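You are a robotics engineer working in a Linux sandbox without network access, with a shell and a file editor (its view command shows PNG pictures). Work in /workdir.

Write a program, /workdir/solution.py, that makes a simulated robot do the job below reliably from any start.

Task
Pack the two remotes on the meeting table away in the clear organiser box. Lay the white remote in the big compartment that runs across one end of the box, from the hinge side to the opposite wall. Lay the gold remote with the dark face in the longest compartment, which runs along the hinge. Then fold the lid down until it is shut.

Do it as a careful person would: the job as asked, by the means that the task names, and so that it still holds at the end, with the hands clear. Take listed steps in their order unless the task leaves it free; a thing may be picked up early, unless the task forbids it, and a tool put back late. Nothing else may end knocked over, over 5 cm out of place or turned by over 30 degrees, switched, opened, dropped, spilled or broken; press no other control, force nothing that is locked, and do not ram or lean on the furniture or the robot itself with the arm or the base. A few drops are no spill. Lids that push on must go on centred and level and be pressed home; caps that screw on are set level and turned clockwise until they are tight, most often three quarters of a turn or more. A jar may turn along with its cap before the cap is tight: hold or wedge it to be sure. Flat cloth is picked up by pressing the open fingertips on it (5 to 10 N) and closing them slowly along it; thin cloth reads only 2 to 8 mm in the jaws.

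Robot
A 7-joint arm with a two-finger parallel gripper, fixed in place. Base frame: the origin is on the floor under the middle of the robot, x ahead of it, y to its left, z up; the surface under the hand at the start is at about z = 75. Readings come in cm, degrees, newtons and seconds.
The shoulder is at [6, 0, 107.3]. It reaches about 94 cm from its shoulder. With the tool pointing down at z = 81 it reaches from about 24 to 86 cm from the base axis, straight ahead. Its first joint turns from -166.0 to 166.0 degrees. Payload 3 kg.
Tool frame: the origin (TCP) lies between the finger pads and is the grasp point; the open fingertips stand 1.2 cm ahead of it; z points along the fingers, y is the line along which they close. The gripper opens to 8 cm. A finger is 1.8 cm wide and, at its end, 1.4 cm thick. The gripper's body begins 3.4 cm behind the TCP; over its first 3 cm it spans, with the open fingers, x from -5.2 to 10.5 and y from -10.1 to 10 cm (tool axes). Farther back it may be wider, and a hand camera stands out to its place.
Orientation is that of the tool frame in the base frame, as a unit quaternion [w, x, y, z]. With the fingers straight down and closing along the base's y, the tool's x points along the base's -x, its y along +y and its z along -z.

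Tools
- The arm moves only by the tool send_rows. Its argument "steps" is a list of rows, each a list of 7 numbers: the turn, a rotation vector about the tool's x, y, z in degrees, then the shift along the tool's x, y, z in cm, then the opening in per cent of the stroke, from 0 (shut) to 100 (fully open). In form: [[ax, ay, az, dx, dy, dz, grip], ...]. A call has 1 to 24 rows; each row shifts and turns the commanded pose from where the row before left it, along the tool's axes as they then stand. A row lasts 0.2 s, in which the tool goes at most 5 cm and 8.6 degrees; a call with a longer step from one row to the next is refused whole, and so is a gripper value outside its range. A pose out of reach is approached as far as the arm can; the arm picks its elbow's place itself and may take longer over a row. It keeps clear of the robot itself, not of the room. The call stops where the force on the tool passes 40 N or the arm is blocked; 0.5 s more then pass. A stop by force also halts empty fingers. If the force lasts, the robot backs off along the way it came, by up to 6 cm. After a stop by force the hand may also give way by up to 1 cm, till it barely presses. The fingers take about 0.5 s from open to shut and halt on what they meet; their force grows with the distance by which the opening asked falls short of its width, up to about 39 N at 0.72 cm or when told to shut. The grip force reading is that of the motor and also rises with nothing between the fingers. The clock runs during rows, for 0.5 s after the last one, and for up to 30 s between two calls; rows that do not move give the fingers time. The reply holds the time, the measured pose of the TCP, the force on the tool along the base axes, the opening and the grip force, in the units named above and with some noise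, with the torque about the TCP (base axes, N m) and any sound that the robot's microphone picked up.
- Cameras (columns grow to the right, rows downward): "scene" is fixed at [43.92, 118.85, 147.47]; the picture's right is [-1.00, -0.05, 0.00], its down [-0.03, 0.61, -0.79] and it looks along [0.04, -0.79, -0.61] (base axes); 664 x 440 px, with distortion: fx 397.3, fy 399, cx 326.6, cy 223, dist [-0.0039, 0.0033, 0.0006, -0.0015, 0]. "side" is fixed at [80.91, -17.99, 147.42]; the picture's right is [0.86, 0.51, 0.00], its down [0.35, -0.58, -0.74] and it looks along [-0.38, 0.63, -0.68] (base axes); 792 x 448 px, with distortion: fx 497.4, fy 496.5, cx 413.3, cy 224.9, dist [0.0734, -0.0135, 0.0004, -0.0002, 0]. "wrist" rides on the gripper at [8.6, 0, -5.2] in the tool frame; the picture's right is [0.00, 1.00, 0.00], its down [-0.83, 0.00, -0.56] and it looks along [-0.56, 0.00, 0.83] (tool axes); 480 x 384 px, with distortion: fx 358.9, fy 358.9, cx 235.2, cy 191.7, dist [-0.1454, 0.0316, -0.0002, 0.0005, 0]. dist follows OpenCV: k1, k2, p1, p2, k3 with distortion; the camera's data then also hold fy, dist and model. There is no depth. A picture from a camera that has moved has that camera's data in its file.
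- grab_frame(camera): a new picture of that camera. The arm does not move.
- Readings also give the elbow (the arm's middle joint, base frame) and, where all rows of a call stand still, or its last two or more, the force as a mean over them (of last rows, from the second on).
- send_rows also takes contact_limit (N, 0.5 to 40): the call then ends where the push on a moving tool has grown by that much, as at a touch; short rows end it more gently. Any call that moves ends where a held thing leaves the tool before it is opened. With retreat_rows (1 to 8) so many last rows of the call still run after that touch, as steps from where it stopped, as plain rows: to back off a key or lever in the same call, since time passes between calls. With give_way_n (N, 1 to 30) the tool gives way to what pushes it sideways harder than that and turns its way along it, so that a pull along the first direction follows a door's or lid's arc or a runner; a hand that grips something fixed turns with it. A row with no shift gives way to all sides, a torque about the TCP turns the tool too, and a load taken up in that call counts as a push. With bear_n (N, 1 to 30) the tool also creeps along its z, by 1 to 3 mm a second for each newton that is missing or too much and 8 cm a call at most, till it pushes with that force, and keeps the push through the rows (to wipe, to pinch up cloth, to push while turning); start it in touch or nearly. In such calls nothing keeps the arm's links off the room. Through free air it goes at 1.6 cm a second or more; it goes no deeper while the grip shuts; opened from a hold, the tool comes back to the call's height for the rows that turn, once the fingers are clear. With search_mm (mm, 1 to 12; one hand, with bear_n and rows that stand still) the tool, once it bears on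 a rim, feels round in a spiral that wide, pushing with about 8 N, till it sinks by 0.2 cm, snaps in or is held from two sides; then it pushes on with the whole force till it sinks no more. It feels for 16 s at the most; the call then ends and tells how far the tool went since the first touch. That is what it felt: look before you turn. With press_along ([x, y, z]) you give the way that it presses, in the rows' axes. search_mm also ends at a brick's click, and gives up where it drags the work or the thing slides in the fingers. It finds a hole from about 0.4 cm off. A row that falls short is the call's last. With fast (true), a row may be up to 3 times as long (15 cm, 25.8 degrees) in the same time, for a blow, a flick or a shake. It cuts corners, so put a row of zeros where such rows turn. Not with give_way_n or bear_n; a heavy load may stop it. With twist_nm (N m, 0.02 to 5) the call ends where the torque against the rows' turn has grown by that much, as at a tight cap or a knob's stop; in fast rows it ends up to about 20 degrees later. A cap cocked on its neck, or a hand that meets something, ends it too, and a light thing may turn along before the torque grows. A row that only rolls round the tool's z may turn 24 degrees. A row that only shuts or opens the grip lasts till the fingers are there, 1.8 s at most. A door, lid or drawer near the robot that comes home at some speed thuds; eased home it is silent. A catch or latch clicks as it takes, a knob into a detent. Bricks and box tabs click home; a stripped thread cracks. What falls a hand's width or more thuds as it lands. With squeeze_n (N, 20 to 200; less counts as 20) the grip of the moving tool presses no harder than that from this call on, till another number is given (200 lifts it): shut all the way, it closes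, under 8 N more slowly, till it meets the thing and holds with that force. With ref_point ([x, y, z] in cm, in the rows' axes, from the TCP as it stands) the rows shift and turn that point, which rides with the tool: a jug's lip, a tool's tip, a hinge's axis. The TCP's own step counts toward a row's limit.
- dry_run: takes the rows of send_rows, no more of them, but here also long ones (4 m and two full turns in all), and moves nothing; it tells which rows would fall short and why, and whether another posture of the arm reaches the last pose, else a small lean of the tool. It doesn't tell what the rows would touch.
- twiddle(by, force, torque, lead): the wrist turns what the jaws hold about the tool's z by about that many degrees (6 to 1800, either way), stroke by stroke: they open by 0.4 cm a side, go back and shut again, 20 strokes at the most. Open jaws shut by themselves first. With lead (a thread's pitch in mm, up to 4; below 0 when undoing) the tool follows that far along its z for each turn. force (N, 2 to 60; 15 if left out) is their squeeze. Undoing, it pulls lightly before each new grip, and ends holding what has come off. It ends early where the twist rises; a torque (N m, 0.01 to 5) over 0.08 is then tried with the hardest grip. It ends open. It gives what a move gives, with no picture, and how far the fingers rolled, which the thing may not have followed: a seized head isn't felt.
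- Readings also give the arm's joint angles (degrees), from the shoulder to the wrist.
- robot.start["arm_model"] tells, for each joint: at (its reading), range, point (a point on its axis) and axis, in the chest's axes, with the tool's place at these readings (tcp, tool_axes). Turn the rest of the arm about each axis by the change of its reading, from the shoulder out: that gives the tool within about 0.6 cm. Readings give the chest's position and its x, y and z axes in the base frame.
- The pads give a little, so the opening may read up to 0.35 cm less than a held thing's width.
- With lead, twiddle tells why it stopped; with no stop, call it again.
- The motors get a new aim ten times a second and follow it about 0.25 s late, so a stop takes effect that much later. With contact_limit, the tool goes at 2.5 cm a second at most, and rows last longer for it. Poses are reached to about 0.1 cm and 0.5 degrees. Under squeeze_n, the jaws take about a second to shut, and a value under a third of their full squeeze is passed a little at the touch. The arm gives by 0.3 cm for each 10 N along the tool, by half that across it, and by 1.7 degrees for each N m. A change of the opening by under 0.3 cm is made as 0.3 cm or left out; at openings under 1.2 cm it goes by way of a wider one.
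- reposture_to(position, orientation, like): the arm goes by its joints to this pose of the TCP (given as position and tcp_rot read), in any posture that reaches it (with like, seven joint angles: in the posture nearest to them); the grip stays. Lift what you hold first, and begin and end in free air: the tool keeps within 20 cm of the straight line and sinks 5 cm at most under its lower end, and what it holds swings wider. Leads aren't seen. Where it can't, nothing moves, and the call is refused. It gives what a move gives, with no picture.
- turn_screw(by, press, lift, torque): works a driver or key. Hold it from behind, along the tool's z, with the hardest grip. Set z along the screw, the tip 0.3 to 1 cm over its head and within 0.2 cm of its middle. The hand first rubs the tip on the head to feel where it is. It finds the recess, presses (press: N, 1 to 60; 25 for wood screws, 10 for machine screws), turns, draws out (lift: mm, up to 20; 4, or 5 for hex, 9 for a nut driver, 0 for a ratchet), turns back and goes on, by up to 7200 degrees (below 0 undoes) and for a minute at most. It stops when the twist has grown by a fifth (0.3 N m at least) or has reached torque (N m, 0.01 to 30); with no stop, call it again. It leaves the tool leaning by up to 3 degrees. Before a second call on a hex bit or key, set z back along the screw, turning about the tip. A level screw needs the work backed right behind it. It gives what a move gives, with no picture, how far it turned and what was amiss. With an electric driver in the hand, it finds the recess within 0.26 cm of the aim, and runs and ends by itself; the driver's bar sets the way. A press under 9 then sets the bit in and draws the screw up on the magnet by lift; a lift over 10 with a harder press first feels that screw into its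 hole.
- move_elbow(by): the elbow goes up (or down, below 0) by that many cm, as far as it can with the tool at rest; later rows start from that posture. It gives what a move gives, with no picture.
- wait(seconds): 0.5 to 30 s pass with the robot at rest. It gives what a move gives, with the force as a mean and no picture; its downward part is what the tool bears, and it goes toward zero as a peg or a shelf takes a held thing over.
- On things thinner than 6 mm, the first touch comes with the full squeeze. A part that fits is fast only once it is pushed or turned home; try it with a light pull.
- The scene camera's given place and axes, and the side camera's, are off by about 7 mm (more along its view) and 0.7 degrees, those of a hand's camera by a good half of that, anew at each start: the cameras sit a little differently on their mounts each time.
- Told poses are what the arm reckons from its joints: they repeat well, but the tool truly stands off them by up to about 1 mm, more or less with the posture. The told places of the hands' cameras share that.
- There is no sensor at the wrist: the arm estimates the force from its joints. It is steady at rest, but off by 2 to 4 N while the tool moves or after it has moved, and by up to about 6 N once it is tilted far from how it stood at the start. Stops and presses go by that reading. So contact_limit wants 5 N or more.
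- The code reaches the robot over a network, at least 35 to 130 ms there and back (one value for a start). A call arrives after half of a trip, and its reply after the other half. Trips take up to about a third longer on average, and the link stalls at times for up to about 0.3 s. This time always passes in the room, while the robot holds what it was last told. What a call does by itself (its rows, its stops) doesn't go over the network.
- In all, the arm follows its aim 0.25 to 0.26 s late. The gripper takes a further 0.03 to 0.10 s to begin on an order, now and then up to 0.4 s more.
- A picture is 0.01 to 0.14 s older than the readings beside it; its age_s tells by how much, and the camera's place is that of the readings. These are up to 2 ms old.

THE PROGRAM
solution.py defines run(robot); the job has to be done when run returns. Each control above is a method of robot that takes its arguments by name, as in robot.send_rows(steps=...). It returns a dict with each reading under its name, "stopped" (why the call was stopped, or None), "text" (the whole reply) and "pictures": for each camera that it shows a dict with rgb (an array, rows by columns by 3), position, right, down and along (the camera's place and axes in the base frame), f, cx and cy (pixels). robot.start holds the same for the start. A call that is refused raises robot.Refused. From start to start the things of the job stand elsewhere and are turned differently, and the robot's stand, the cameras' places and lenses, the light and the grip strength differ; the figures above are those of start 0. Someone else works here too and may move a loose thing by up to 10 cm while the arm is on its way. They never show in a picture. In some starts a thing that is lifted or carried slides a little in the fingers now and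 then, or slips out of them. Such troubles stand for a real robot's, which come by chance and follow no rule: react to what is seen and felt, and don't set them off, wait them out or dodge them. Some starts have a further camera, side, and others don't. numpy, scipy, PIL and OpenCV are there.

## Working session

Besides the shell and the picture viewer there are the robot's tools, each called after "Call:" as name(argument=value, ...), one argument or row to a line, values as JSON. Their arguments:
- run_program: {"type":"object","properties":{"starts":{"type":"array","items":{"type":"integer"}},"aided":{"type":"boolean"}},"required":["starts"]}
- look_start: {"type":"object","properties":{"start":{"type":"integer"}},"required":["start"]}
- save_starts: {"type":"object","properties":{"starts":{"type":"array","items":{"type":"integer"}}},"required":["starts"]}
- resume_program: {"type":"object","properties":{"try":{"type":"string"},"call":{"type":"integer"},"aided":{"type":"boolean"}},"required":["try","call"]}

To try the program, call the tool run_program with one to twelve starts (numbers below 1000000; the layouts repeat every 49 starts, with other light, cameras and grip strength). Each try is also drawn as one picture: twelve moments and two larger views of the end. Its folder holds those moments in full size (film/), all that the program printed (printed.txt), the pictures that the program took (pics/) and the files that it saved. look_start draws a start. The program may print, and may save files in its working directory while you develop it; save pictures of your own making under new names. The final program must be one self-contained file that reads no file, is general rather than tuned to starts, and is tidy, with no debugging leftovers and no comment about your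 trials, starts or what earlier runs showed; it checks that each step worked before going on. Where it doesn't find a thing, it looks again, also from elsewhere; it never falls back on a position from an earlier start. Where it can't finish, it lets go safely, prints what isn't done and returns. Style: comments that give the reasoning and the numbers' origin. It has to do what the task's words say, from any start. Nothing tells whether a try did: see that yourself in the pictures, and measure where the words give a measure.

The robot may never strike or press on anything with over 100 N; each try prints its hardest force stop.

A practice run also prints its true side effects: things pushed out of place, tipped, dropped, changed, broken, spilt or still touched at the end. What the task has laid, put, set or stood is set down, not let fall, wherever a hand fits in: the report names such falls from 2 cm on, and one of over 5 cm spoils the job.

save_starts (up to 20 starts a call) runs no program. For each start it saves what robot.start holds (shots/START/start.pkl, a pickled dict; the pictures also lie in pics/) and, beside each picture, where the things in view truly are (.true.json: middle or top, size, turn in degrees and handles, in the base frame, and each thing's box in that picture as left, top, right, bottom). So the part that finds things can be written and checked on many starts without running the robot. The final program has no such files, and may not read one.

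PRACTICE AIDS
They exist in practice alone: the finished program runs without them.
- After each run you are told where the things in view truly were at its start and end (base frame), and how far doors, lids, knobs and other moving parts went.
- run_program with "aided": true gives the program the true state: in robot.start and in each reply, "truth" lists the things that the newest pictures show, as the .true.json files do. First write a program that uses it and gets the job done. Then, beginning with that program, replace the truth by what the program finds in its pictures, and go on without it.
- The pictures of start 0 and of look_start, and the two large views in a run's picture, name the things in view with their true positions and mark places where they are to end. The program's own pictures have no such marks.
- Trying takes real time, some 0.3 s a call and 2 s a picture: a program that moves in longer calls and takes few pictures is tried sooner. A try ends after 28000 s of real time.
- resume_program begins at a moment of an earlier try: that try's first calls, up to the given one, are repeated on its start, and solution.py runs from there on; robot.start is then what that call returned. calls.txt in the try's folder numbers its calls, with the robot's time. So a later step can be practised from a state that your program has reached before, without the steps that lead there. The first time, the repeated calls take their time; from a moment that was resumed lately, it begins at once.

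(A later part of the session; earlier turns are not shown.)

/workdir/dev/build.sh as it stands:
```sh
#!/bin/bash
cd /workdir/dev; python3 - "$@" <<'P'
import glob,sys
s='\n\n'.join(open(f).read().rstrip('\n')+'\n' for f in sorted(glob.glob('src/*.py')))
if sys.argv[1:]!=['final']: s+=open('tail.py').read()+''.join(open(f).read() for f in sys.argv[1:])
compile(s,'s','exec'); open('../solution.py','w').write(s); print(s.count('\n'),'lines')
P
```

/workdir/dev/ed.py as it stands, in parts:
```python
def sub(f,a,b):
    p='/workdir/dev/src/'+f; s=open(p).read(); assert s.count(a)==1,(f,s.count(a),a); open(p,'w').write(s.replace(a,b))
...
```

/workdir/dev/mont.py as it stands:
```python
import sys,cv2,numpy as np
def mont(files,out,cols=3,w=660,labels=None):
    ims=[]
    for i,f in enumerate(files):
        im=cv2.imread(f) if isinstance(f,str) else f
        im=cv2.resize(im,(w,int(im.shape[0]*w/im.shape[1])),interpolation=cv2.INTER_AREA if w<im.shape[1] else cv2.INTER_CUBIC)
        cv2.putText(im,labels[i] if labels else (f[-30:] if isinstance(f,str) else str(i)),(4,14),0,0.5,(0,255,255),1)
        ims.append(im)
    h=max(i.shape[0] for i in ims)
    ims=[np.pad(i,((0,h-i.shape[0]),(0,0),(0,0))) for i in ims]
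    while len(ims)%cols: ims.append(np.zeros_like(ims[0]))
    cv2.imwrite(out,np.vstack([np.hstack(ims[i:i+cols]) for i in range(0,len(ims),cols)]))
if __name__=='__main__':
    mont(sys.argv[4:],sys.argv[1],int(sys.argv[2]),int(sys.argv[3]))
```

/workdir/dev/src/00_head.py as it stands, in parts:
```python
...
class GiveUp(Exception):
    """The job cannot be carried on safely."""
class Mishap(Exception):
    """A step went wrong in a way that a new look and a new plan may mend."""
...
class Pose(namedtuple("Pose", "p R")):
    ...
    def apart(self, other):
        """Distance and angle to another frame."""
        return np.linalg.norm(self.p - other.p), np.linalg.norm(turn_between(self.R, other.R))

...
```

```bash
cd /workdir/dev/src; cat 70_job.py
```

```text
# ---------------------------------------------------------------- the job

ASTRAY = 2.5  # how far off a fixed camera's mounting errors can make it see a thing on the table


class Job:
    def __init__(self, robot):
        self.arm = Arm(robot)
        self.fixed = [name for name in robot.start["pictures"] if name != "wrist"]
        self.fix = np.zeros(6)  # the hand camera's true seat on its mount
        self.offsets = {}  # how far each fixed camera sees things from where they are
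        self.views = []  # the pictures since the last move of a thing
        self.room = None
        self.load = None  # the remote in the fingers and its pose in the tool's frame
        self.taken_at = None  # the tool's pose when it gripped the load
        self.gripped = None  # a picture of the load at that time, and its pose then
        self.exit = []  # the way out of the tight place that the hand is in
        self.packed = []
        self.shut = False
        self.swings = self.flips = 0

    # ------------------------------------------------------------ moving and looking

    def route(self, start, end, opening, load=None):
        return plan_route(self.room, start, end, opening, *(load or ()))

    def clear_way(self, end):
        way = self.route(self.arm.tool, end, self.arm.opening, self.load)
        return way if way and self.arm.can(way) else None

    def go(self, end):
        """Take the hand, and what it holds, to a pose by a clear way."""
        way = self.clear_way(end)
        if way is None:
            raise Mishap("there is no clear way for the hand")
        # The last leg into a tight place is crept, as a brush at speed would send the lid over.
        tight = self.room.clearance(stack([end]), self.arm.opening, *(self.load or ()))[0] < ROOMY
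        self.arm.move(way[:-1] if tight else way, 3.0 if self.load else 4.0)
        if tight:
            self.arm.move([end], 1.0)

    def overhead(self, end):
        """A move round the robot and above everything on the table, for when the box's place is not known."""
        start = self.above(self.arm.tool, max(HIGH - self.arm.tool.p[2], 0))
        swing = bearing(end.p - SHOULDER) - bearing(start.p - SHOULDER)
        turns = np.linspace(0, swing, int(abs(swing) / 50) + 1, endpoint=False)
        self.arm.move([level(*SHOULDER, yaw) @ start.moved(-SHOULDER) for yaw in turns] + [end], 4.0)

    @staticmethod
    def above(tool, height=LIFT):
        return within_reach(tool.moved(height * UP))

    def over(self, tool):
        """Above a pose in the box, on a line parallel to the lid, which leans over it."""
        return tool.moved(self.room.box.R @ [-0.5, 0, LIFT])

    def back_off(self):
        way, self.exit = self.exit, []
        self.arm.move(way, 1.5)

    def reposture(self, end, like):
        """Rise into free air, and go by the joints to a pose there."""
        tool = self.arm.tool
        way = self.route(tool, self.above(tool, max(ALOFT - tool.p[2], 0)), self.arm.opening)
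        self.arm.move(way or [], 4.0, exact=False)
        if self.arm.tool.p[2] < HIGH + 3:
            raise Mishap("the hand cannot get up into free air")
        self.arm.reposture(end, like)

    def untwist(self):
        """Undo the elbow's drift to one side, which costs reach and is not allowed for in plans."""
        if self.arm.twisted:
            place = (SHOULDER + 45 * unit((self.arm.tool.p - SHOULDER) * [1, 1, 0])) * [1, 1, 0] + ALOFT * UP
            self.reposture(aimed(place, -UP, 45), plain_posture(aimed(place, -UP, 45)))

    def look(self):
        self.views.append(self.arm.shot("wrist").correct(self.fix))
        return self.views[-1]

    def fixed_shots(self):
        shots = [self.arm.shot(name) for name in self.fixed]
        for name, shot in zip(self.fixed, shots):
            shot.eye = shot.eye.moved(-self.offsets.get(name, np.zeros(3)))
        self.views += shots
        return shots

    @staticmethod
    def view(target, roll, back=8):
        """A pose above the lid's height whose camera has the target well in view."""
        tool = aimed(np.array([*target[:2], HIGH]), -UP, roll)
        return within_reach(tool.moved(back * tool.R[:, 0]))

    def box_view(self, box, swing=0):
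        """The camera stays before the lid, which would hide the box."""
        toward = wrap(bearing(SHOULDER - box.p) - box.yaw - 180)
        return self.view(box([-1, 0, 0]), np.clip(toward + swing, -88, 88) - toward, 12)

    # ------------------------------------------------------------ the box

    def survey(self):
        """Find the box roughly, then exactly from three sides, which calibrates the hand camera."""
        self.arm.open(8)
        fixed = {name: self.arm.shot(name) for name in self.fixed}
        guesses = [pose for _, pose in sorted(sum(map(spot_box, fixed.values()), []), key=lambda guess: -guess[0])]
        sweep = [level(0, 0, 0, yaw) @ level(62, 0, 0, 0) for yaw in (0, 30, 60, 90, -30, -60, -90)]
        for guess in guesses[:3] + sweep:
            if not 35 < np.linalg.norm((guess.p - SHOULDER)[:2]) < 90:
                continue
            self.overhead(self.box_view(guess))
            shots = [self.look()]
            box, _, met = fit_box(shots, spot_box(shots[0], guess)[0][1], self.fix, calibrate=True)
            if met < 0.45:
                continue
            for swing in (-80, 80):
                self.overhead(self.box_view(box, swing))
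                shots.append(self.look())
            box, fix, met = fit_box(shots, box, self.fix, calibrate=True)
            if met > 0.5:
                self.room = self.room or Room(box, STANDING)
                self.room.box, self.fix = box, fix
                for name, shot in fixed.items():
                    close = [pose.p - box.p for _, pose in spot_box(shot, box) if pose.apart(box)[0] < ASTRAY]
                    self.offsets[name] = close[0] if close else np.zeros(3)
                return
        raise GiveUp("the box was not found")

    def refit_box(self, shot):
        """Follow the light box, which any touch may have shifted."""
        for guess in (lambda: self.room.box, lambda: spot_box(shot, self.room.box)[0][1]):
            box, _, met = fit_box([shot], guess(), self.fix)
            log('   met', met, box.p, box.yaw)
            if met > 0.4:
                self.room.box = box
                return True
        return False

    def check_box(self):
        """Make sure that no fixed camera shows the box elsewhere, for when the hand camera cannot see it."""
        for shot in self.fixed_shots():
            scores, poses = zip(*spot_box(shot, self.room.box))
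            log('   boxcheck', np.round(scores, 2), np.round([pose.apart(self.room.box)[0] for pose in poses], 1))
            # A box that the arm hides scores less than 0.7.
            if scores[0] > 0.8 and min(pose.apart(self.room.box)[0] for pose in poses) > ASTRAY:
                raise Mishap("the box has been moved")

    def inspect(self):
        """See where the box stands now, whether its lid is down, and what lies in its place."""
        self.views = []
        self.untwist()
        self.go(self.box_view(self.room.box))
        self.arm.open(8)
        shot = self.look()
        if not self.refit_box(shot):
            self.survey()
            self.overhead(self.box_view(self.room.box))
            shot = self.look()
        # The label rises 0.3 for each degree that the lid stays open.
        label = self.room.box @ LABEL_SHUT
        likeness, seen = max((fit_remote([shot], LABEL, label.moved(rise * UP), [0, 2]) for rise in range(4)),
                             key=lambda fit: fit[0])
        log('   label', likeness, label.local(seen.p))
        self.room.lid = FOLDED if likeness > 0.55 else FALLEN if lid_has_fallen(shot, self.room.box) else STANDING
        log('   lid seen', self.room.lid)
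        self.shut = self.room.lid == FOLDED and seen.p[2] - label.p[2] < 0.5
        if self.room.lid != FOLDED:
            self.packed = [remote for remote in (WHITE, GOLD) if self.in_place(remote, shot)]

    def in_place(self, remote, shot):
        """Whether a remote shows lying on the floor of its compartment."""
        middle, half, _ = BAYS[remote.name]
        xs, ys = self.room.box(middle)[:2, None] + np.arange(-20, 20, 0.2)
        likeness, pose = spot_remote(shot, remote, sheet(xs, ys, FLOOR + THICK), 3)[0]
        log('   in place', remote.name, likeness, self.room.box.local(pose.p))
        if likeness > 0.62:
            self.room.remotes[remote.name] = pose
        return likeness > 0.62 and self.inside(remote, pose)

    def inside(self, remote, pose):
        middle, half, _ = BAYS[remote.name]
        corners = self.room.box.local(pose(remote_points(remote)))
        return outside(corners - middle, half, 0).max() < 0.6 and corners[:, 2].max() < RIM - 0.5

    # ------------------------------------------------------------ finding a remote

    def sightings(self, remote, shots):
        """Where the fixed cameras suggest that a remote lies, the likeliest first."""
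        xs, ys = self.room.box.p[:2, None] + np.arange(-65, 65, 0.25)
        found = [fit for shot in shots for fit in spot_remote(shot, remote, sheet(xs, ys, FACE), 4)
                 if 15 < np.linalg.norm((fit[1].p - SHOULDER)[:2]) < 105]
        poses = [pose for _, pose in sorted(found, key=lambda fit: -fit[0])]
        return [pose for i, pose in enumerate(poses) if all(pose.apart(other)[0] > 6 for other in poses[:i])]

    def looks_at(self, place):
        """Pictures of a place, from one side after the other."""
        for roll in (0, 75, -75, 150):
            way = self.clear_way(self.view(place, roll))
            if way:
                self.arm.move(way, 4.0)
                yield self.look()

    def examine(self, remote, near):
        """If the remote lies near there, the side of it that shows and its pose.

        One view will do for a remote that lies flat and face up; a fallen one takes two.
        """
        xs, ys = near[:2, None] + np.arange(-26, 26, 0.2)
        shots = []
        for shot in itertools.islice(self.looks_at(near), 2):
            shots.append(shot)
            if len(shots) == 1:
                likeness, pose = spot_remote(shot, remote, sheet(xs, ys, FACE), 3)[0]
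                log('   examine', remote.name, likeness, self.room.box.local(pose.p))
                if likeness > 0.75 and self.on_table(remote, pose):
                    return remote, pose
        fits = [(*fit_remote(shots, side, guess, FREE, (0.5, 0.3, 0.15)), side)
                for side in (remote, BACKS[remote.name]) for shot in shots
                for z in (FACE, FACE + 3, RIM + THICK + 0.5)
                for _, guess in spot_remote(shot, side, sheet(xs, ys, z), 1)]
        likeness, pose, side = max(fits, key=lambda fit: fit[0], default=(0, None, None))
        log('   examine free', remote.name, likeness, pose and (self.room.box.local(pose.p), pose.R[2]), 'BACK' * (side is not remote))
        if likeness < 0.6:  # other things reach about 0.5
            return None
        if self.on_table(remote, pose):
            pose = fit_remote(shots, side, level(*pose.p[:2], FACE, pose.yaw), FLAT)[1]
        return side, pose

    def on_table(self, remote, pose):
        body = self.room.box.local(pose(remote_points(remote)))
        return body[:, 2].max() < FACE + 1.5 and outside(body - BOX_MIDDLE, BOX_HALF, 2).min() > -0.7

    def find(self, remote):
        """Look where the remote was last, where the fixed cameras suggest, then all round the box."""
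        shots = self.fixed_shots()
        guesses = {other.name: self.sightings(other, shots) for other in (WHITE, GOLD) if other not in self.packed}
        places = [pose.p for pose in guesses[remote.name][:3]]
        if remote.name in self.room.remotes:
            places.insert(0, self.room.remotes[remote.name].p)
        self.room.remotes.update({name: poses[0] for name, poses in guesses.items() if poses})
        places += list(self.room.box(grid([-20, 0, 20], [10, 35, -15], [0])))
        for i, place in enumerate(places):
            if all(np.linalg.norm((place - other)[:2]) > 6 for other in places[:i]):
                found = self.examine(remote, place)
                if found:
                    self.room.remotes[remote.name] = found[1]
                    return found
        raise GiveUp(f"the {remote.name} remote was not found")

    # ------------------------------------------------------------ handling a remote

    def hover(self, remote, pose, tool, opening):
        """A stop on the roomiest way down to a pose at a remote, if possible with most of it in view."""
        backed, box = tool.moved(-9 * tool.R[:, 2]), self.room.box
        off_lid = 3 * box.R[:, 0] * np.sign(box.local(tool.p)[0] - HINGE[0])
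        middled = backed.moved((pose.p - tool.p) * 0.6)
        options = []
        for stop in map(within_reach, (middled, middled.moved(off_lid), backed, tool.moved(9 * UP))):
            way = fill([stop, stop, self.above(tool, 3), tool], 0.5, 4)
            gaps = self.room.clearance(stack(way), opening, remote)
            if gaps.min() > 0.2:
                options.append((round(np.minimum(gaps[:10], 1).mean(), 1), stop))
        return max(options, key=lambda option: option[0], default=(0, None))[1]

    def way_to(self, remote, pose, tool, opening):
        """The way from here down to a pose at a remote, if it is clear and in reach."""
        stop = self.hover(remote, pose, tool, opening)
        way = stop and self.route(self.arm.tool, stop, opening)
        return way + [tool] if way and self.arm.can(way + [tool]) else None

    def approach(self, remote, pose, tool, opening):
        """Stop above a remote for a last look, in case it has been moved; correct tool by it."""
        self.arm.open(max(opening, remote.width))
        self.go(self.hover(remote, pose, tool, opening))
        likeness, seen = fit_remote([self.look()], remote, pose, FLAT)
        shift, twist = seen.apart(pose)
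        log('   close look', likeness, shift, twist)
        if likeness < 0.42 or shift > 0.9 or twist > 3:
            raise Mishap(f"the {remote.name} remote is no longer where it was")
        tool = seen @ pose.inverse() @ tool
        self.exit = [self.above(tool)]
        return seen, tool

    def take(self, remote, pose, grip):
        arm = self.arm
        pose, tool = self.approach(remote, pose, grip.tool, grip.opening)
        arm.move([self.above(tool, 3)], 1.5)
        if arm.feel(tool) > 0.35:
            raise Mishap("the fingers met something on their way down")
        arm.open(0)
        if abs(arm.opening - remote.width + 0.1) > 0.35:
            arm.open(grip.opening)
            raise Mishap(f"the fingers did not close squarely on the {remote.name} remote")
        shot = self.look()
        self.taken_at = arm.tool_at(shot)
        held = settled(self.taken_at.inverse() @ pose)
        self.load, self.gripped = (remote, held), (shot, self.taken_at @ held)
        log('   grip', grip.along, grip.bite, grip.opening, held.p, 'blind' if grip.blind else '')
        self.back_off()

    def slid(self):
        """Compare the load with its picture at the grip; True if it has slid in the fingers."""
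        remote, held = self.load
        shot = self.look()
        tool = self.arm.tool_at(shot)
        for droop in (0, 10, -10, 22, -22):  # about the line between the pads
            guess = tool @ Pose(np.zeros(3), turn([0, droop, 0])) @ held
            likeness, pose = fit_remote([shot], remote, guess, GRIPPED, (0.3, 0.1, 0.04), self.gripped)
            seen = tool.inverse() @ pose
            log('   in hand', likeness, held.local(seen.p), turn_between(held.R, seen.R))
            if likeness > 0.65:
                break
        else:
            raise Mishap(f"the {remote.name} remote has slid out of sight")
        if np.all(np.less(seen.apart(held), (0.15, 1.5))):  # the fit's own scatter stays under half of this
            return False
        self.load = remote, seen
        return True

    def let_go(self, opening):
        remote, held = self.load
        self.room.remotes[remote.name] = self.arm.tool @ held
        self.arm.open(opening, rows=3)
        self.load = None
        self.back_off()

    def set_down(self, tool, *then):
        """Lower the load on to the table, and go on from there through the poses then."""
        arm = self.arm
        self.go(self.above(tool, 4))
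        self.exit = [self.above(tool)]
        arm.feel(tool)
        if then:
            early = max(arm.tool.p[2] - tool.p[2], 0)
            arm.move([pose.moved(early * UP) for pose in then], 0.8)
            self.exit = [self.above(arm.tool)]
        self.let_go(self.load[0].width + 1.2)

    def laying_from(self, start, before, remote, held):
        """A laying that the arm can reach from start, after the poses before; a half turn of the
        hand is worth 0.4 of height."""
        layings = plan_layings(self.room, remote, held)
        for height, laying in sorted(layings, key=lambda entry: entry[0] + 0.4 * start.apart(entry[1])[1] / 180):
            carry = self.route(start, self.over(laying), remote.width, (remote, held))
            if carry and self.arm.can(before + carry + [laying]):
                log('   laying height', height)
                return laying
        return None

    def pack(self, remote, pose, grips):
        """Take a remote straight into its compartment; False if no grip allows that."""
        least = 0.75 if remote is WHITE else 1  # held nearer its middle, it could not be laid as low
        # A hand that leans over the remote has its camera too close to it to see it slide.
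        for grip in [grip for grip in grips if abs(grip.along) >= least and grip.lean > -15 and not grip.blind][:12]:
            way, held = self.way_to(remote, pose, grip.tool, grip.opening), settled(grip.tool.inverse() @ pose)
            laying = way and self.laying_from(self.above(grip.tool), way, remote, held)
            if laying:
                break
        else:
            return False
        self.take(remote, pose, grip)
        self.check_box()
        arrived = False
        for _ in range(6):
            if self.slid():
                laying = self.laying_from(self.arm.tool, [], *self.load)
                if laying is None:
                    raise Mishap(f"the {remote.name} remote slid too far in the fingers")
            elif arrived:
                break
            self.go(self.over(laying))
            arrived = True
        self.exit = [self.over(laying)]
        if self.arm.feel(laying) > 0.8 or fall(self.arm.tool @ self.load[1]) > 4.5:
            raise Mishap("the hand met something above the compartment")
        self.let_go(remote.width + RELEASE)
        return True

    def stage(self, remote, pose, grips, flip=False):
        """Carry a remote to where it can be gripped well; False if it cannot be taken."""
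        wood = Wood(self.views, self.room.box)
        for grip in grips[:12]:
            way, held = self.way_to(remote, pose, grip.tool, grip.opening), settled(grip.tool.inverse() @ pose)
            ending = plan_flip(remote, held) if flip else [held.inverse()]
            for tools in itertools.islice(plan_staging(self.room, remote, ending, wood), 16 if way else 0):
                carry = self.route(self.above(grip.tool), self.above(tools[0], 4), remote.width, (remote, held))
                if (carry and (not flip or self.arm.margin(way + carry + tools) > 8)
                        and self.arm.can(way + carry + tools[::3])):
                    log('   stage', flip, grip.lean, grip.along, self.room.box.local(tools[-1].p), tools[0].R[:, 2], self.arm.margin(way + carry + tools))
                    self.take(remote, pose, grip)
                    self.set_down(*tools)
                    return True
        return False

    def flip(self, back, pose, grips):
        """Turn a remote face up.  The more the hand leans back to take it, the less it must lean
        after.  It is taken by its battery cover's end, as trailing might slide the cover open."""
        self.flips += 1
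        grips = [grip for grip in grips if grip.along == -1 and grip.lean >= 20 and not grip.blind]
        return self.stage(back, pose, sorted(grips, key=lambda grip: -grip.lean), flip=True)

    def slide(self, remote, pose):
        """Drag a remote by the fingertips to where it can be gripped well; False if there is no way."""
        arm = self.arm
        plans = plan_slide(self.room, remote, pose, Wood(self.views, self.room.box))
        for press, shift in itertools.islice(plans, 16):
            way = self.way_to(remote, pose, press, 0)
            if way and arm.can(way + [press.moved(shift)]):
                break
        else:
            return False
        log('   slide', pose.local(press.p), press.R[2], self.room.box.R.T @ shift)
        pose, press = self.approach(remote, pose, press, 0)
        arm.open(0)
        arm.move([self.above(press, 1.5)], 1.5)
        if not 0.45 < arm.feel(press.moved(-1.3 * UP), 0.3) < 1.9:
            raise Mishap(f"the fingertips did not come down on the {remote.name} remote")
        arm.drag(shift)
        self.room.remotes[remote.name], self.exit = pose.moved(shift), [self.above(arm.tool)]
        self.back_off()
        return True

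    def advance(self, remote):
        """Take the next step that brings a remote nearer to its compartment; False if it lies there."""
        if remote in self.packed:
            return False
        side, pose = self.find(remote)
        if self.inside(remote, pose):
            self.packed.append(remote)
            return False
        room, flat = self.room, self.on_table(remote, pose)
        grips = plan_grips(room, side, pose)
        deep = [grip for grip in grips if grip.bite > 1.1]
        if side is not remote and self.flips < 4 and (self.flip(side, pose, deep) or self.stage(side, pose, grips)):
            return True
        if room.lid == FOLDED and flat and plan_grips(room.with_lid(STANDING), side, pose, sure=True):
            self.swing_lid(down=False)
        elif not ((self.stage if room.lid == FOLDED else self.pack)(side, pose, deep)
                  or (flat and side is remote and self.slide(remote, pose))  # a press on its back would work its keys
                  or self.stage(side, pose, grips)):
            if room.lid == FOLDED or not flat:
                raise GiveUp(f"the hand cannot get at the {remote.name} remote")
            self.inspect()
            self.fold_lid()  # it bars the arm's way
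        return True

    # ------------------------------------------------------------ the lid

    def begin_swing(self, swings, opening):
        """Go to the start of a way at the lid, and return that way.  Of the clear ones among swings,
        given as (rank, way), it is the highest in rank that leaves the joints 10 degrees to spare."""
        self.swings += 1
        if self.swings > 7:
            raise GiveUp("the lid does not follow the hand")
        options = []
        for rank, swing in swings:
            top = self.above(swing[0], ALOFT - swing[0].p[2])
            hand = stack(swing)(np.r_[HOUSING, finger_points(opening)])
            if overreach(stack(swing)).max() < -1 and self.room.remote_gap(hand).min() > 0.6:
                way = self.route(top, swing[0], opening)
                if way:
                    margin, posture = self.arm.joints.best_start([top] + way + swing[1:])
                    options.append(((min(margin, 10), rank, margin), top, posture, way, swing))
        if not options:
            raise GiveUp("the lid is out of reach")
        merit, top, posture, way, swing = max(options, key=lambda option: option[0])
        log('   hold', merit[1], merit[2], posture, swing[0].R[2])
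        self.reposture(top, posture)
        self.check_box()
        if not self.arm.can(way + swing[1::2] + swing[-1:]):
            raise Mishap("the arm cannot follow the lid")
        self.arm.open(opening)
        self.arm.move(way)
        return swing

    def swing_lid(self, down):
        """Carry the lid on one finger between standing and shut."""
        arm = self.arm
        swing = self.begin_swing([(hold.lean, plan_swing(self.room.box, hold, down)) for hold in HOLDS], FORK_GAP)
        if down:
            arm.move(swing[1:3], 1.5)
            arm.move(swing[3:-5], 0.8)
            arm.move(swing[-5:], 0.3)
        else:
            arm.move(swing[1:6], 0.3)
            arm.move(swing[6:-3], 0.8)
            arm.move(swing[-3:-1], 0.25)
            arm.move(swing[-1:], 1.0)
        self.room.lid = FOLDED if down else STANDING

    def raise_lid(self):
        """Bring the lid back from where it has fallen; slowly at the top, or it would swing on."""
        arm = self.arm
        swing = self.begin_swing([(-skew, plan_raise(self.room.box, side, skew))
                                  for side in (-1, 1) for skew in (12, 18, 24)], FORK_GAP)
        self.exit = swing[1::-1]
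        if max(arm.feel(pose) for pose in swing[1:3]) > 0.5:
            raise Mishap("the fingers met something on their way under the lid")
        self.exit = []
        arm.move(swing[3:-4], 0.6)
        arm.move(swing[-4:-2], 0.15)
        arm.move(swing[-2:], 1.0)
        self.room.lid = STANDING

    def fold_lid(self):
        """Take the lid's next step towards shut."""
        if self.room.lid == FALLEN:
            self.raise_lid()
        else:
            self.swing_lid(down=True)

    # ------------------------------------------------------------ the whole

    def recover(self):
        """After a mishap: lift the hand clear, and put back what it still holds."""
        if self.load:
            self.arm.open(0)
            if self.arm.opening < 1:
                remote, held = self.load
                self.room.remotes[remote.name], self.load = self.arm.tool @ held, None
        self.back_off()
        if self.load:
            self.set_down(self.taken_at)

    def abandon(self):
        """Leave the hand empty and clear: put its load back, or failing that straight down."""
        try:
            self.recover()
        except (Mishap, self.arm.robot.Refused):
            if self.load:
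                self.exit = [self.arm.tool]
                self.arm.feel(self.arm.tool.moved((TABLE - self.arm.tool.p[2]) * UP))
                self.let_go(self.load[0].width + RELEASE)

    def undone(self):
        return [f"the {remote.name} remote is not in its compartment"
                for remote in (WHITE, GOLD) if remote not in self.packed] + ["the lid is not shut"] * (not self.shut)

    def run(self):
        self.survey()
        mishaps = 0
        for _ in range(45):
            try:
                self.recover()
                self.inspect()
                if self.advance(WHITE) or self.advance(GOLD):
                    continue
                if self.shut:
                    return
                self.fold_lid()
            except (Mishap, self.arm.robot.Refused) as mishap:
                print("Mishap:", mishap)
                mishaps += 1
                if mishaps > 20:
                    break
        raise GiveUp("too many steps went wrong")


def run(robot):
    job = Job(robot)
    try:
        job.run()
    except (GiveUp, Mishap, robot.Refused) as why:
        print("Giving up:", why)
        with contextlib.suppress(Mishap, robot.Refused):
            job.abandon()
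        print("Not done:", "; ".join(job.undone()))
```

```bash
cd /workdir/dev; ./build.sh; sed -n 115,135p ../runs/044_start128/calls.txt | cut -c1-160; cat sm.py; cat lg.sh
```

```text
1687 lines
115 241.8 s grab_frame
116 242.7 s grab_frame
117 243.2 s dry_run
118 245.8 s send_rows
119 246.6 s send_rows
120 249.0 s send_rows
121 250.9 s reposture_to
122 250.9 s dry_run
123 253.1 s send_rows
124 254.3 s send_rows
125 254.3 s grab_frame
126 257.0 s grab_frame
127 257.1 s grab_frame
128 262.7 s dry_run
129 263.7 s send_rows
130 263.7 s grab_frame
131 265.1 s dry_run
132 268.4 s send_rows
133 268.5 s grab_frame
134 291.8 s dry_run
135 293.3 s dry_run
import sys,re,glob
for d in sorted(glob.glob('/workdir/runs/'+sys.argv[1]+'_start*')):
    L=open(d+'/log.txt').read().split('\n'); T=[l for l in L if l.startswith('     lid')]
    ev=[]; last=''
    for l in L:
        m=re.match(r'#(\d+) t([\d.]+) (.*)',l)
        if m:
            last=m.group(1)
            if 'thud' in l: ev.append(f'thud@{last}:'+m.group(3).split()[0][:14])
            if 'as much as' in l: ev.append(f'touch@{last}:'+m.group(3).split()[0][5:14])
            if ' reposture_to' in l and 'untwist' in l: ev.append('untw')
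        elif l.startswith('>>'): ev.append(f'[{last}:{l[3:75]}]')
        elif l.startswith('REFUSED'): ev.append(l[:90])
        elif l.startswith('   grip'): ev.append('grip')
        elif l.startswith('   slide'): ev.append('slide')
        elif l.startswith('   stage'): ev.append('flip' if 'True' in l else 'stage')
        elif l.startswith('   hold'): ev.append('hold'+l.split()[1]+' m%.0f'%float(l.split()[2]))
        elif l.startswith('   laying'): ev.append('h%.1f'%float(l.split()[-1]))
        elif l.startswith('   examine free'): ev.append('free')
    sq=lambda s:re.sub(' +',' ',s)
    print(d.split('/')[-1], ' '.join(ev))
    if T: print('   ', sq(T[0].split('|')[0]), '->', sq(T[-1]))
#!/bin/bash
# compact log
grep -v -e ' pic ' -e '== refit' -e 'open<inspect' $1/log.txt | sed -E -e 's/<run//' -e 's/<advance//' -e 's/ F\[[^]]*\]//' -e 's/ +/ /g' -e 's/([0-9]\.[0-9]{2})[0-9]+/\1/g' | cut -c1-150
```

Call:
resume_program(
  try="044_start128",
  call=125,
  aided=true,
)

```text
start 128: the program ran to its end; ended at 284 s after 20 calls; force stops 0; side effects: none; picture: runs/047_start128/film.png
truly, at the start (base frame, cm): white office remote middle [44.2, 61.8, 75.9], turned -2.0 degrees; organiser's left compartment top [58.7, 42.7, 75.2], turned -90.0 degrees; gold remote middle [38.0, 36.8, 75.9], turned 117.0 degrees; organiser's long back compartment top [63.2, 25.8, 75.2], turned -90.0 degrees; organiser lid middle [69.1, 31.0, 90.4], turned to 86.0 degrees (shut 0.0, open 191.0); organiser latch middle [67.0, 31.0, 101.0], turned to 26.0 degrees (shut 0.0, open 80.0)
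truly, at the end (base frame, cm): white office remote middle [58.8, 42.4, 76.1], turned -89.0 degrees; organiser's left compartment top [58.8, 42.7, 75.2], turned -90.0 degrees; gold remote middle [56.6, 22.9, 81.2], turned -2.0 degrees; organiser's long back compartment top [63.2, 25.8, 75.2], turned -90.0 degrees; organiser lid middle [69.1, 31.0, 90.4], turned to 86.1 degrees (shut 0.0, open 191.0); organiser latch middle [67.1, 31.0, 101.0], turned to 26.0 degrees (shut 0.0, open 80.0); mode key middle [55.5, 23.8, 82.2], slid to -0.0 (shut 0.0, open 0.1); fan key middle [56.6, 23.7, 82.2], slid to -0.0 (shut 0.0, open 0.1); power key middle [57.8, 23.7, 82.2], slid to -0.0 (shut 0.0, open 0.1); minus key middle [55.6, 19.6, 82.2], slid to -0.0 (shut 0.0, open 0.1); plus key middle [57.4, 19.5, 82.2], slid to -0.0 (shut 0.0, open 0.1); lock key middle [54.8, 41.1, 77.1], slid to -0.0 (shut 0.0, open 0.1); clean key middle [54.8, 42.4, 77.1], slid to -0.0 (shut 0.0, open 0.1); light key middle [55.9, 41.1, 77.1], slid to -0.0 (shut 0.0, open 0.1); timer key middle [54.8, 43.6, 77.1], slid to -0.0 (shut 0.0, open 0.1); quiet key middle [55.9, 42.4, 77.1], slid to -0.0 (shut 0.0, open 0.1)
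truly, parts that move: organiser lid turns from 0 (shut) to 191 (open) degrees: 86 at the start, 86 to 86.1 on the way, 86.1 at the end; organiser latch turns from 0 (shut) to 80 (open) degrees: 26 at the start, 26 to 26 on the way, 26 at the end; mode key slides from 0 (shut) to 1 (open) mm: -0 at the start, -0 to -0 on the way, -0 at the end; swing key slides from 0 (shut) to 1 (open) mm: -0 at the start, -0 to -0 on the way, -0 at the end; eco key slides from 0 (shut) to 1 (open) mm: -0 at the start, -0 to -0 on the way, -0 at the end; timer key slides from 0 (shut) to 1 (open) mm: -0 at the start, -0 to -0 on the way, -0 at the end; fan key slides from 0 (shut) to 1 (open) mm: -0 at the start, -0 to -0 on the way, -0 at the end; sleep key slides from 0 (shut) to 1 (open) mm: -0 at the start, -0 to -0 on the way, -0 at the end
Giving up: the hand cannot get at the gold remote
Not done: the gold remote is not in its compartment; the lid is not shut
```

```bash
cd /workdir/dev; ./lg.sh ../runs/047_start128; cat ../runs/047_start128/log.txt | tail -12 | cut -c1-250; ./lg.sh ../runs/044_start128 | sed -n '/#125 \|#124 /,/#175 /p' | head -70
```

```text
#1 t255.1 open<survey n1 p[47.15, 24.74, 107.0] w8.01 q[25, -11, 6, 131, 1, 60, -1] []
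 lid 86.1 box [58.5 31. ] 0 | [ 0.3 11.4 76.1] 1 0 | [-1.9 -8.1 81.2] 88 0
#2 t257.2 overhead<survey n8 p[48.92, -0.04, 106.99] w8.01 q[8, -20, -8, 140, -3, 60, 2] []
#4 t260.0 overhead<survey n8 p[42.73, 24.04, 106.93] w8.01 q[25, -19, 8, 139, 2, 60, -2] []
#6 t264.5 overhead<survey n17 p[49.71, 39.89, 107.03] w8.01 q[25, 8, 18, 109, -2, 64, 93] 
#8 t269.5 overhead<survey n22 p[55.65, 23.66, 107.0] w8.01 q[13, 0, 13, 118, 0, 61, -33] 
#9 t271.3 overhead<survey n6 p[57.28, 18.88, 106.99] w8.01 q[10, 0, 10, 119, 0, 61, -68] 
== survey box [58.44 30.93] 0.40 fix [ 0.09 0.04 -0.14 0. 0.02 0.15] 15.2s 
#12 t274.5 go<inspect n12 p[47.1, 24.77, 107.0] w8.01 q[13, -12, 18, 132, 4, 60, -3] 
 met 0.62 [58.43 30.91 0. ] 0.34
 label 0.19 [-0.46 0. 3.58]
 lid seen 86.0
 in place white 0.89 [ 0.43 11.51 77. ]
 in place gold 0.46 [ 1.16 -6.44 77. ]
#16 t279.8 looks_at<examine<find n5 p[33.35, 34.46, 107.03] w8.01 q[24, -20, 25, 138, 10, 60, -8] 
 examine gold 0.31 [ 3.51 0.04 76.8 ]
#19 t284.4 looks_at<examine<find n14 p[43.2, 34.34, 106.95] w8.01 q[28, -7, 15, 126, 2, 60, -85] 
 examine free gold 0.62 (array([-2.88, 10.07, 80.97]), array([ 0.01, -0.12, 0.99])) BACK
>> Giving up: the hand cannot get at the gold remote
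>> Not done: the gold remote is not in its compartment; the lid is not shut
   label 0.19319218 [-0.46  0.    3.58]
   lid seen 86.0
   in place white 0.89660496 [ 0.43 11.51 77.  ]
   in place gold 0.46507663 [ 1.16 -6.44 77.  ]
#16 t279.8  looks_at<examine<find<advance n5 p[33.35, 34.46, 107.03] F[0.6, -1.2, -0.1] w8.01 q[24, -20, 25, 138, 10, 60, -8]   
#17 pic wrist look<looks_at<examine<find<advance
   examine gold 0.31082737 [ 3.51  0.04 76.8 ]
#19 t284.4  looks_at<examine<find<advance n14 p[43.2, 34.34, 106.95] F[-0.1, 0.3, 0.4] w8.01 q[28, -7, 15, 126, 2, 60, -85]   
#20 pic wrist look<looks_at<examine<find<advance
   examine free gold 0.6219679 (array([-2.88, 10.07, 80.97]), array([ 0.01, -0.12,  0.99])) BACK
>> Giving up: the hand cannot get at the gold remote
>> Not done: the gold remote is not in its compartment; the lid is not shut
```

View /workdir/runs/047_start128/film.png

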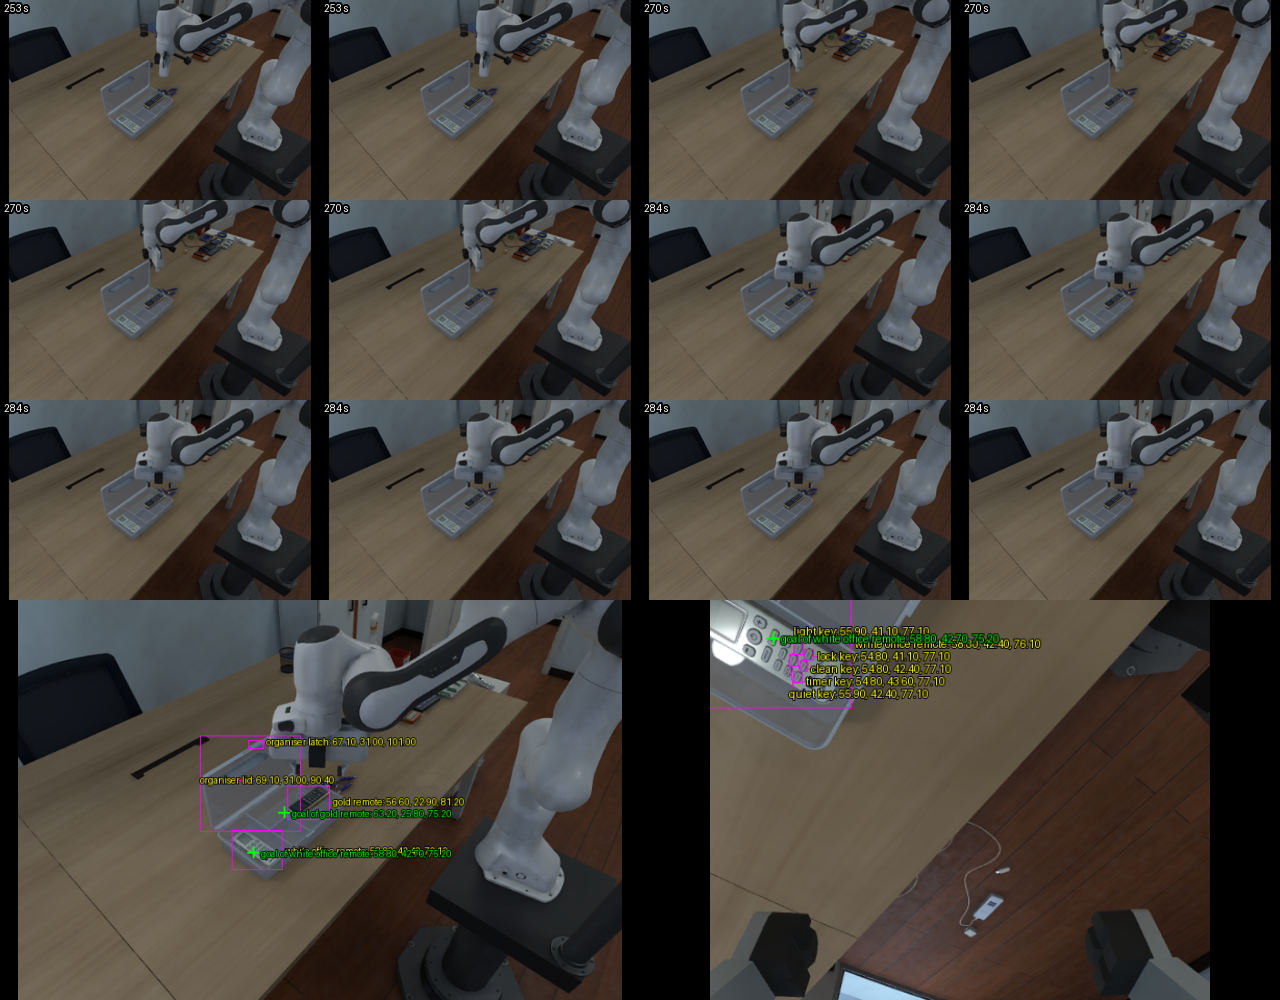

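```bash
cd /workdir/runs; grep -H "examine free" */log.txt | sed -E -e 's/\/log.txt: +examine free//' -e 's/array//g' -e 's/ +/ /g' -e 's/([0-9]\.[0-9]{2})[0-9]+/\1/g' | sort -k3 -n | cut -c1-120; cat ../dev/pk.py; ls 047_start128
```

```text
027_start90 white 0.33 [-6.42 8.31 83.81] [-0.14 0.18 0.97]
034_start23 gold 0.35 (([-42.77, 34.02, 75.8 ]), ([-0.07, -0.53, 0.84])) BACK
034_start23 gold 0.39 (([-64.75, 46.63, 80.92]), ([-0.05, -0.07, 1. ])) 
027_start90 white 0.43 [ 27.99 -12.7 80.63] [-0.12 -0.27 0.95]
027_start90 white 0.43 [-25.1 -15.3 77.47] [-0.17 -0.19 0.97]
027_start90 white 0.43 [-25.1 -15.31 77.48] [-0.17 -0.19 0.97]
027_start90 white 0.44 [-25. -15.29 77.23] [-0.16 -0.19 0.97]
027_start90 white 0.44 [-25.04 -15.26 77.3 ] [-0.16 -0.2 0.97]
027_start90 white 0.44 [-25.04 -15.27 77.34] [-0.16 -0.2 0.97]
027_start90 white 0.44 [-25.04 -15.28 77.27] [-0.16 -0.21 0.96]
027_start90 white 0.45 [-24.93 -15.2 76.99] [-0.14 -0.23 0.96]
027_start90 white 0.45 [-24.94 -15.22 77.09] [-0.15 -0.19 0.97]
034_start23 gold 0.50 (([ 19.81, -31.5 , 81.14]), ([0.36, 0.19, 0.91])) BACK
034_start13 gold 0.55 (([-21.62, -5.67, 77.19]), ([ 0. , -0.09, 1. ])) BACK
026_start36 white 0.56 [19.56 10.43 75.06] [-0.14 0.23 0.96]
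034_start23 gold 0.57 (([-20.86, -10.96, 76.81]), ([0.02, 0.06, 1. ])) BACK
034_start13 gold 0.60 (([-14.84, -14.67, 76.83]), ([ 0.06, -0.03, 1. ])) BACK
047_start128 gold 0.62 (([-2.88, 10.07, 80.97]), ([ 0.01, -0.12, 0.99])) BACK
027_start90 white 0.68 [-1.67 23.35 76.9 ] [-0.04 -0.08 1. ]
033_start53 gold 0.70 [-20.3 15.28 77.13] [0.07 0.05 1. ]
027_start53 gold 0.71 [-20.37 15.35 77.25] [0.07 0.05 1. ]
043_start102 gold 0.71 (([-19.74, 15.4 , 77.05]), ([0.05, 0.07, 1. ])) 
043_start102 gold 0.72 (([-20.18, 15.41, 77.1 ]), ([0.07, 0.07, 1. ])) 
027_start59 gold 0.73 [-18.25 14.51 77.11] [ 0.05 -0.24 0.97]
035_start42 gold 0.74 (([ 6.24, -2.63, 77.37]), ([-0.02, -0.07, 1. ])) BACK
039_start37 gold 0.74 (([ 2.28, -2.2 , 77.31]), ([ 0.02, -0.12, 0.99])) 
042_start24 white 0.74 (([17.58, 15.96, 77.03]), ([-0., -0., 1.])) 
043_start108 gold 0.74 (([-18.08, 14.68, 77.06]), ([ 0.04, -0.23, 0.97])) 
044_start128 gold 0.74 (([-20.37, 5.82, 77.07]), ([0.04, 0.05, 1. ])) 
026_start24 white 0.75 [17.56 15.97 76.96] [-0. 0.01 1. ]
044_start128 gold 0.75 (([-20.44, 6.03, 77.13]), ([0.05, 0.06, 1. ])) 
027_start36 white 0.76 [18.34 10.6 77.06] [-0. 0. 1.]
039_start37 gold 0.76 (([ 2.29, -2.25, 77.4 ]), ([ 0.02, -0.12, 0.99])) 
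044_start120 gold 0.76 (([-18.34, 13.23, 76.97]), ([-0.07, -0.07, 0.99])) 
019_start20 gold 0.77 [-18.56 20.79 76.89] [-0.11 -0.06 0.99]
042_start36 white 0.77 (([18.38, 10.73, 76.96]), ([-0.01, 0.02, 1. ])) 
043_start108 gold 0.77 (([-4.48, 2.3 , 82.6 ]), ([0.02, 0.11, 0.99])) 
044_start126 gold 0.77 (([ 3.82, -4.13, 77.29]), ([-0.02, 0.11, 0.99])) 
017_start20 gold 0.78 [-18.45 20.95 76.86] [-0.1 -0.05 0.99]
019_start20 gold 0.78 [-18.62 20.84 76.9 ] [-0.11 -0.06 0.99]
042_start24 gold 0.78 (([-13.3 , 3.13, 77.12]), ([ 0.02, -0.16, 0.99])) 
042_start36 gold 0.78 (([ 3.04, -4.75, 77.32]), ([-0.02, 0.13, 0.99])) 
027_start36 gold 0.79 [ 3.49 -4.91 77.52] [-0.04 0.11 0.99]
027_start36 gold 0.79 [ 3.51 -4.84 77.33] [-0.03 0.09 1. ]
042_start24 gold 0.79 (([-21.87, 13.65, 77.01]), ([-0.07, -0.07, 1. ])) 
026_start24 gold 0.80 [-21.79 13.78 76.94] [-0.06 -0.07 1. ]
027_start36 gold 0.80 [ 3.48 -4.93 77.47] [-0.04 0.11 0.99]
027_start36 gold 0.80 [ 3.53 -4.9 77.5 ] [-0.03 0.11 0.99]
027_start36 gold 0.80 [ 3.56 -4.86 77.37] [-0.03 0.1 0.99]
027_start36 gold 0.80 [ 3.56 -4.92 77.56] [-0.04 0.12 0.99]
034_start22 gold 0.80 (([-18.33, 13.2 , 77.06]), ([-0.07, -0.07, 0.99])) 
042_start24 gold 0.80 (([-13.84, 2.16, 77.13]), ([ 0.02, -0.15, 0.99])) 
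044_start112 gold 0.80 (([-22.74, 13.96, 77.14]), ([ 0.03, -0.19, 0.98])) 
026_start16 white 0.81 [19.21 11.99 77.15] [-0. 0. 1.]
027_start36 gold 0.81 [ 3.5 -4.88 77.34] [-0.03 0.11 0.99]
027_start36 gold 0.81 [ 3.52 -4.87 77.47] [-0.03 0.11 0.99]
027_start36 gold 0.81 [ 3.52 -4.89 77.39] [-0.03 0.11 0.99]
027_start36 gold 0.81 [ 3.52 -4.9 77.44] [-0.03 0.11 0.99]
027_start36 gold 0.81 [ 3.53 -4.84 77.44] [-0.03 0.1 0.99]
027_start36 gold 0.81 [ 3.54 -4.85 77.34] [-0.03 0.11 0.99]
027_start36 gold 0.81 [ 3.54 -4.89 77.41] [-0.03 0.11 0.99]
027_start36 gold 0.81 [ 3.57 -4.84 77.31] [-0.03 0.1 0.99]
027_start36 gold 0.81 [ 3.59 -4.9 77.47] [-0.03 0.11 0.99]
034_start14 gold 0.81 (([-22.71, 14.05, 77.06]), ([ 0.03, -0.18, 0.98])) 
034_start22 gold 0.81 (([-18.39, 13.18, 77.06]), ([-0.06, -0.07, 1. ])) 
042_start39 gold 0.81 (([ 4.15, -9.16, 77.3 ]), ([-0. , -0.13, 0.99])) 
044_start118 gold 0.81 (([-18.77, 20.55, 77.06]), ([-0.09, -0.05, 0.99])) 
044_start124 gold 0.81 (([-16.88, 4.7 , 77. ]), ([-0.04, 0.18, 0.98])) 
027_start36 gold 0.82 [ 3.6 -4.88 77.31] [-0.03 0.11 0.99]
027_start36 gold 0.82 [ 3.62 -4.83 77.24] [-0.02 0.09 1. ]
042_start16 white 0.82 (([19.31, 11.99, 77.07]), ([0. , 0.01, 1. ])) 
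043_start103 gold 0.82 (([-17.39, 5.32, 77.08]), ([-0.04, 0.11, 0.99])) 
044_start128 gold 0.82 (([-1.91, -7.97, 82.38]), ([-0.02, 0.12, 0.99])) 
027_start36 gold 0.83 [ 3.54 -4.86 77.24] [-0.02 0.11 0.99]
034_start13 gold 0.83 (([-22.82, 15.39, 77.02]), ([-0.02, -0.09, 1. ])) 
034_start18 gold 0.83 (([ 3.58, -5.29, 77.41]), ([ 0.03, -0.13, 0.99])) 
034_start22 gold 0.83 (([-18.83, 12.93, 76.98]), ([-0.06, -0.07, 1. ])) 
035_start39 gold 0.83 (([ 4.35, -5.59, 77.37]), ([-0.03, 0.14, 0.99])) 
039_start37 gold 0.83 (([ 3.3 , -3.33, 78.82]), ([ 0.06, -0.02, 1. ])) 
042_start17 gold 0.83 (([ 4.02, -5.8 , 77.4 ]), ([-0.03, 0.13, 0.99])) 
042_start24 gold 0.83 (([-21.16, 3.65, 77.17]), ([ 0.02, -0.15, 0.99])) 
042_start24 gold 0.83 (([-21.7 , 1.89, 77.17]), ([ 0.02, -0.15, 0.99])) 
043_start111 gold 0.83 (([-22.65, 15.61, 76.96]), ([-0.03, -0.1 , 0.99])) 
044_start128 gold 0.83 (([ 5.45, -9.03, 77.22]), ([-0.01, 0.14, 0.99])) 
035_start38 gold 0.84 (([ 4.16, -6.98, 77.53]), ([ 0.03, -0.14, 0.99])) 
043_start100 gold 0.84 (([ 4.07, -4.32, 77.42]), ([-0.03, 0.13, 0.99])) 
043_start110 gold 0.84 (([-18.58, 16.55, 77.09]), ([ 0.02, -0.13, 0.99])) 
044_start112 gold 0.84 (([ 4. , -6.87, 77.27]), ([ 0.01, -0.12, 0.99])) 
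044_start116 gold 0.84 (([ 4.03, -4.13, 77.38]), ([-0.03, 0.13, 0.99])) 
026_start12 gold 0.85 [-18.68 16.54 77.19] [ 0.02 -0.13 0.99]
042_start24 gold 0.85 (([-21.28, 3.01, 77.05]), ([ 0.01, -0.14, 0.99])) 
043_start104 gold 0.85 (([ 3.42, -4.66, 77.35]), ([ 0.02, -0.13, 0.99])) 
043_start104 gold 0.85 (([-18.63, 10.07, 77.09]), ([ 0.01, -0.16, 0.99])) 
043_start106 gold 0.85 (([ 3.76, -4.39, 77.39]), ([-0.03, 0.11, 0.99])) 
044_start128 gold 0.85 (([-2.64, -3.9 , 82.38]), ([-0.01, 0.11, 0.99])) 
026_start16 gold 0.86 [-17.67 3.99 77. ] [ 0.01 -0.13 0.99]
035_start37 gold 0.86 (([-16.86, -4.14, 76.99]), ([ 0.02, -0.13, 0.99])) 
042_start16 gold 0.86 (([-18.31, 4.04, 77.1 ]), ([ 0.01, -0.14, 0.99])) 
035_start37 white 0.87 (([-15.84, 9.85, 79.87]), ([ 0.34, -0.15, 0.93])) 
034_start11 white 0.89 (([10.1 , 29.21, 76.99]), ([-0.01, -0.03, 1. ])) BACK
043_start109 white 0.89 (([-1.59, 36.37, 77.09]), ([0.02, 0.03, 1. ])) BACK
035_start37 white 0.92 (([-2.69, 10.96, 80.02]), ([-0.39, 0.02, 0.92])) 
import sys,pickle,cv2
from mont import mont
run=sys.argv[1]; names=sys.argv[4:]
mont([pickle.load(open(f'{run}/{n}.pkl','rb'))['rgb'][:,:,::-1].copy() for n in names],'/workdir/dev/m1.png',int(sys.argv[2]),int(sys.argv[3]),names)
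calls.txt
film
film.png
log.txt
p003_wrist.pkl
p005_wrist.pkl
p007_wrist.pkl
p010_wrist.pkl
p014_wrist.pkl
p017_wrist.pkl
p020_wrist.pkl
pics
printed.txt
solution.py
```

```bash
cd /workdir/dev; cat ed.py; python3 - <<'P'
from ed import *
f='src/70_job.py'
sub(f,'''        likeness, pose, side = max(fits, key=lambda fit: fit[0], default=(0, None, None))
''','''        for other in self.packed:  # it might pass for this one's plain back
            fits = [fit for fit in fits if fit[2] is remote or fit[1].apart(self.room.remotes[other.name])[0] > 8]
        likeness, pose, side = max(fits, key=lambda fit: fit[0], default=(0, None, None))
''')
sub(f,'''raise GiveUp(f"the hand cannot get at the {remote.name} remote")''','''raise Mishap(f"the hand cannot get at the {remote.name} remote")''')
P
./build.sh
```

```text
def sub(f,a,b):
    p='/workdir/dev/src/'+f; s=open(p).read(); assert s.count(a)==1,(f,s.count(a),a); open(p,'w').write(s.replace(a,b))
def between(f,a,b,new):
    p='/workdir/dev/src/'+f; s=open(p).read(); i=s.index(a); j=s.index(b,i) if b else len(s); open(p,'w').write(s[:i]+new+s[j:])
1687 linesTraceback (most recent call last):
  File "<stdin>", line 3, in <module>
  File "/workdir/dev/ed.py", line 2, in sub
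    p='/workdir/dev/src/'+f; s=open(p).read(); assert s.count(a)==1,(f,s.count(a),a); open(p,'w').write(s.replace(a,b))
                               ~~~~^^^
FileNotFoundError: [Errno 2] No such file or directory: '/workdir/dev/src/src/70_job.py'
```

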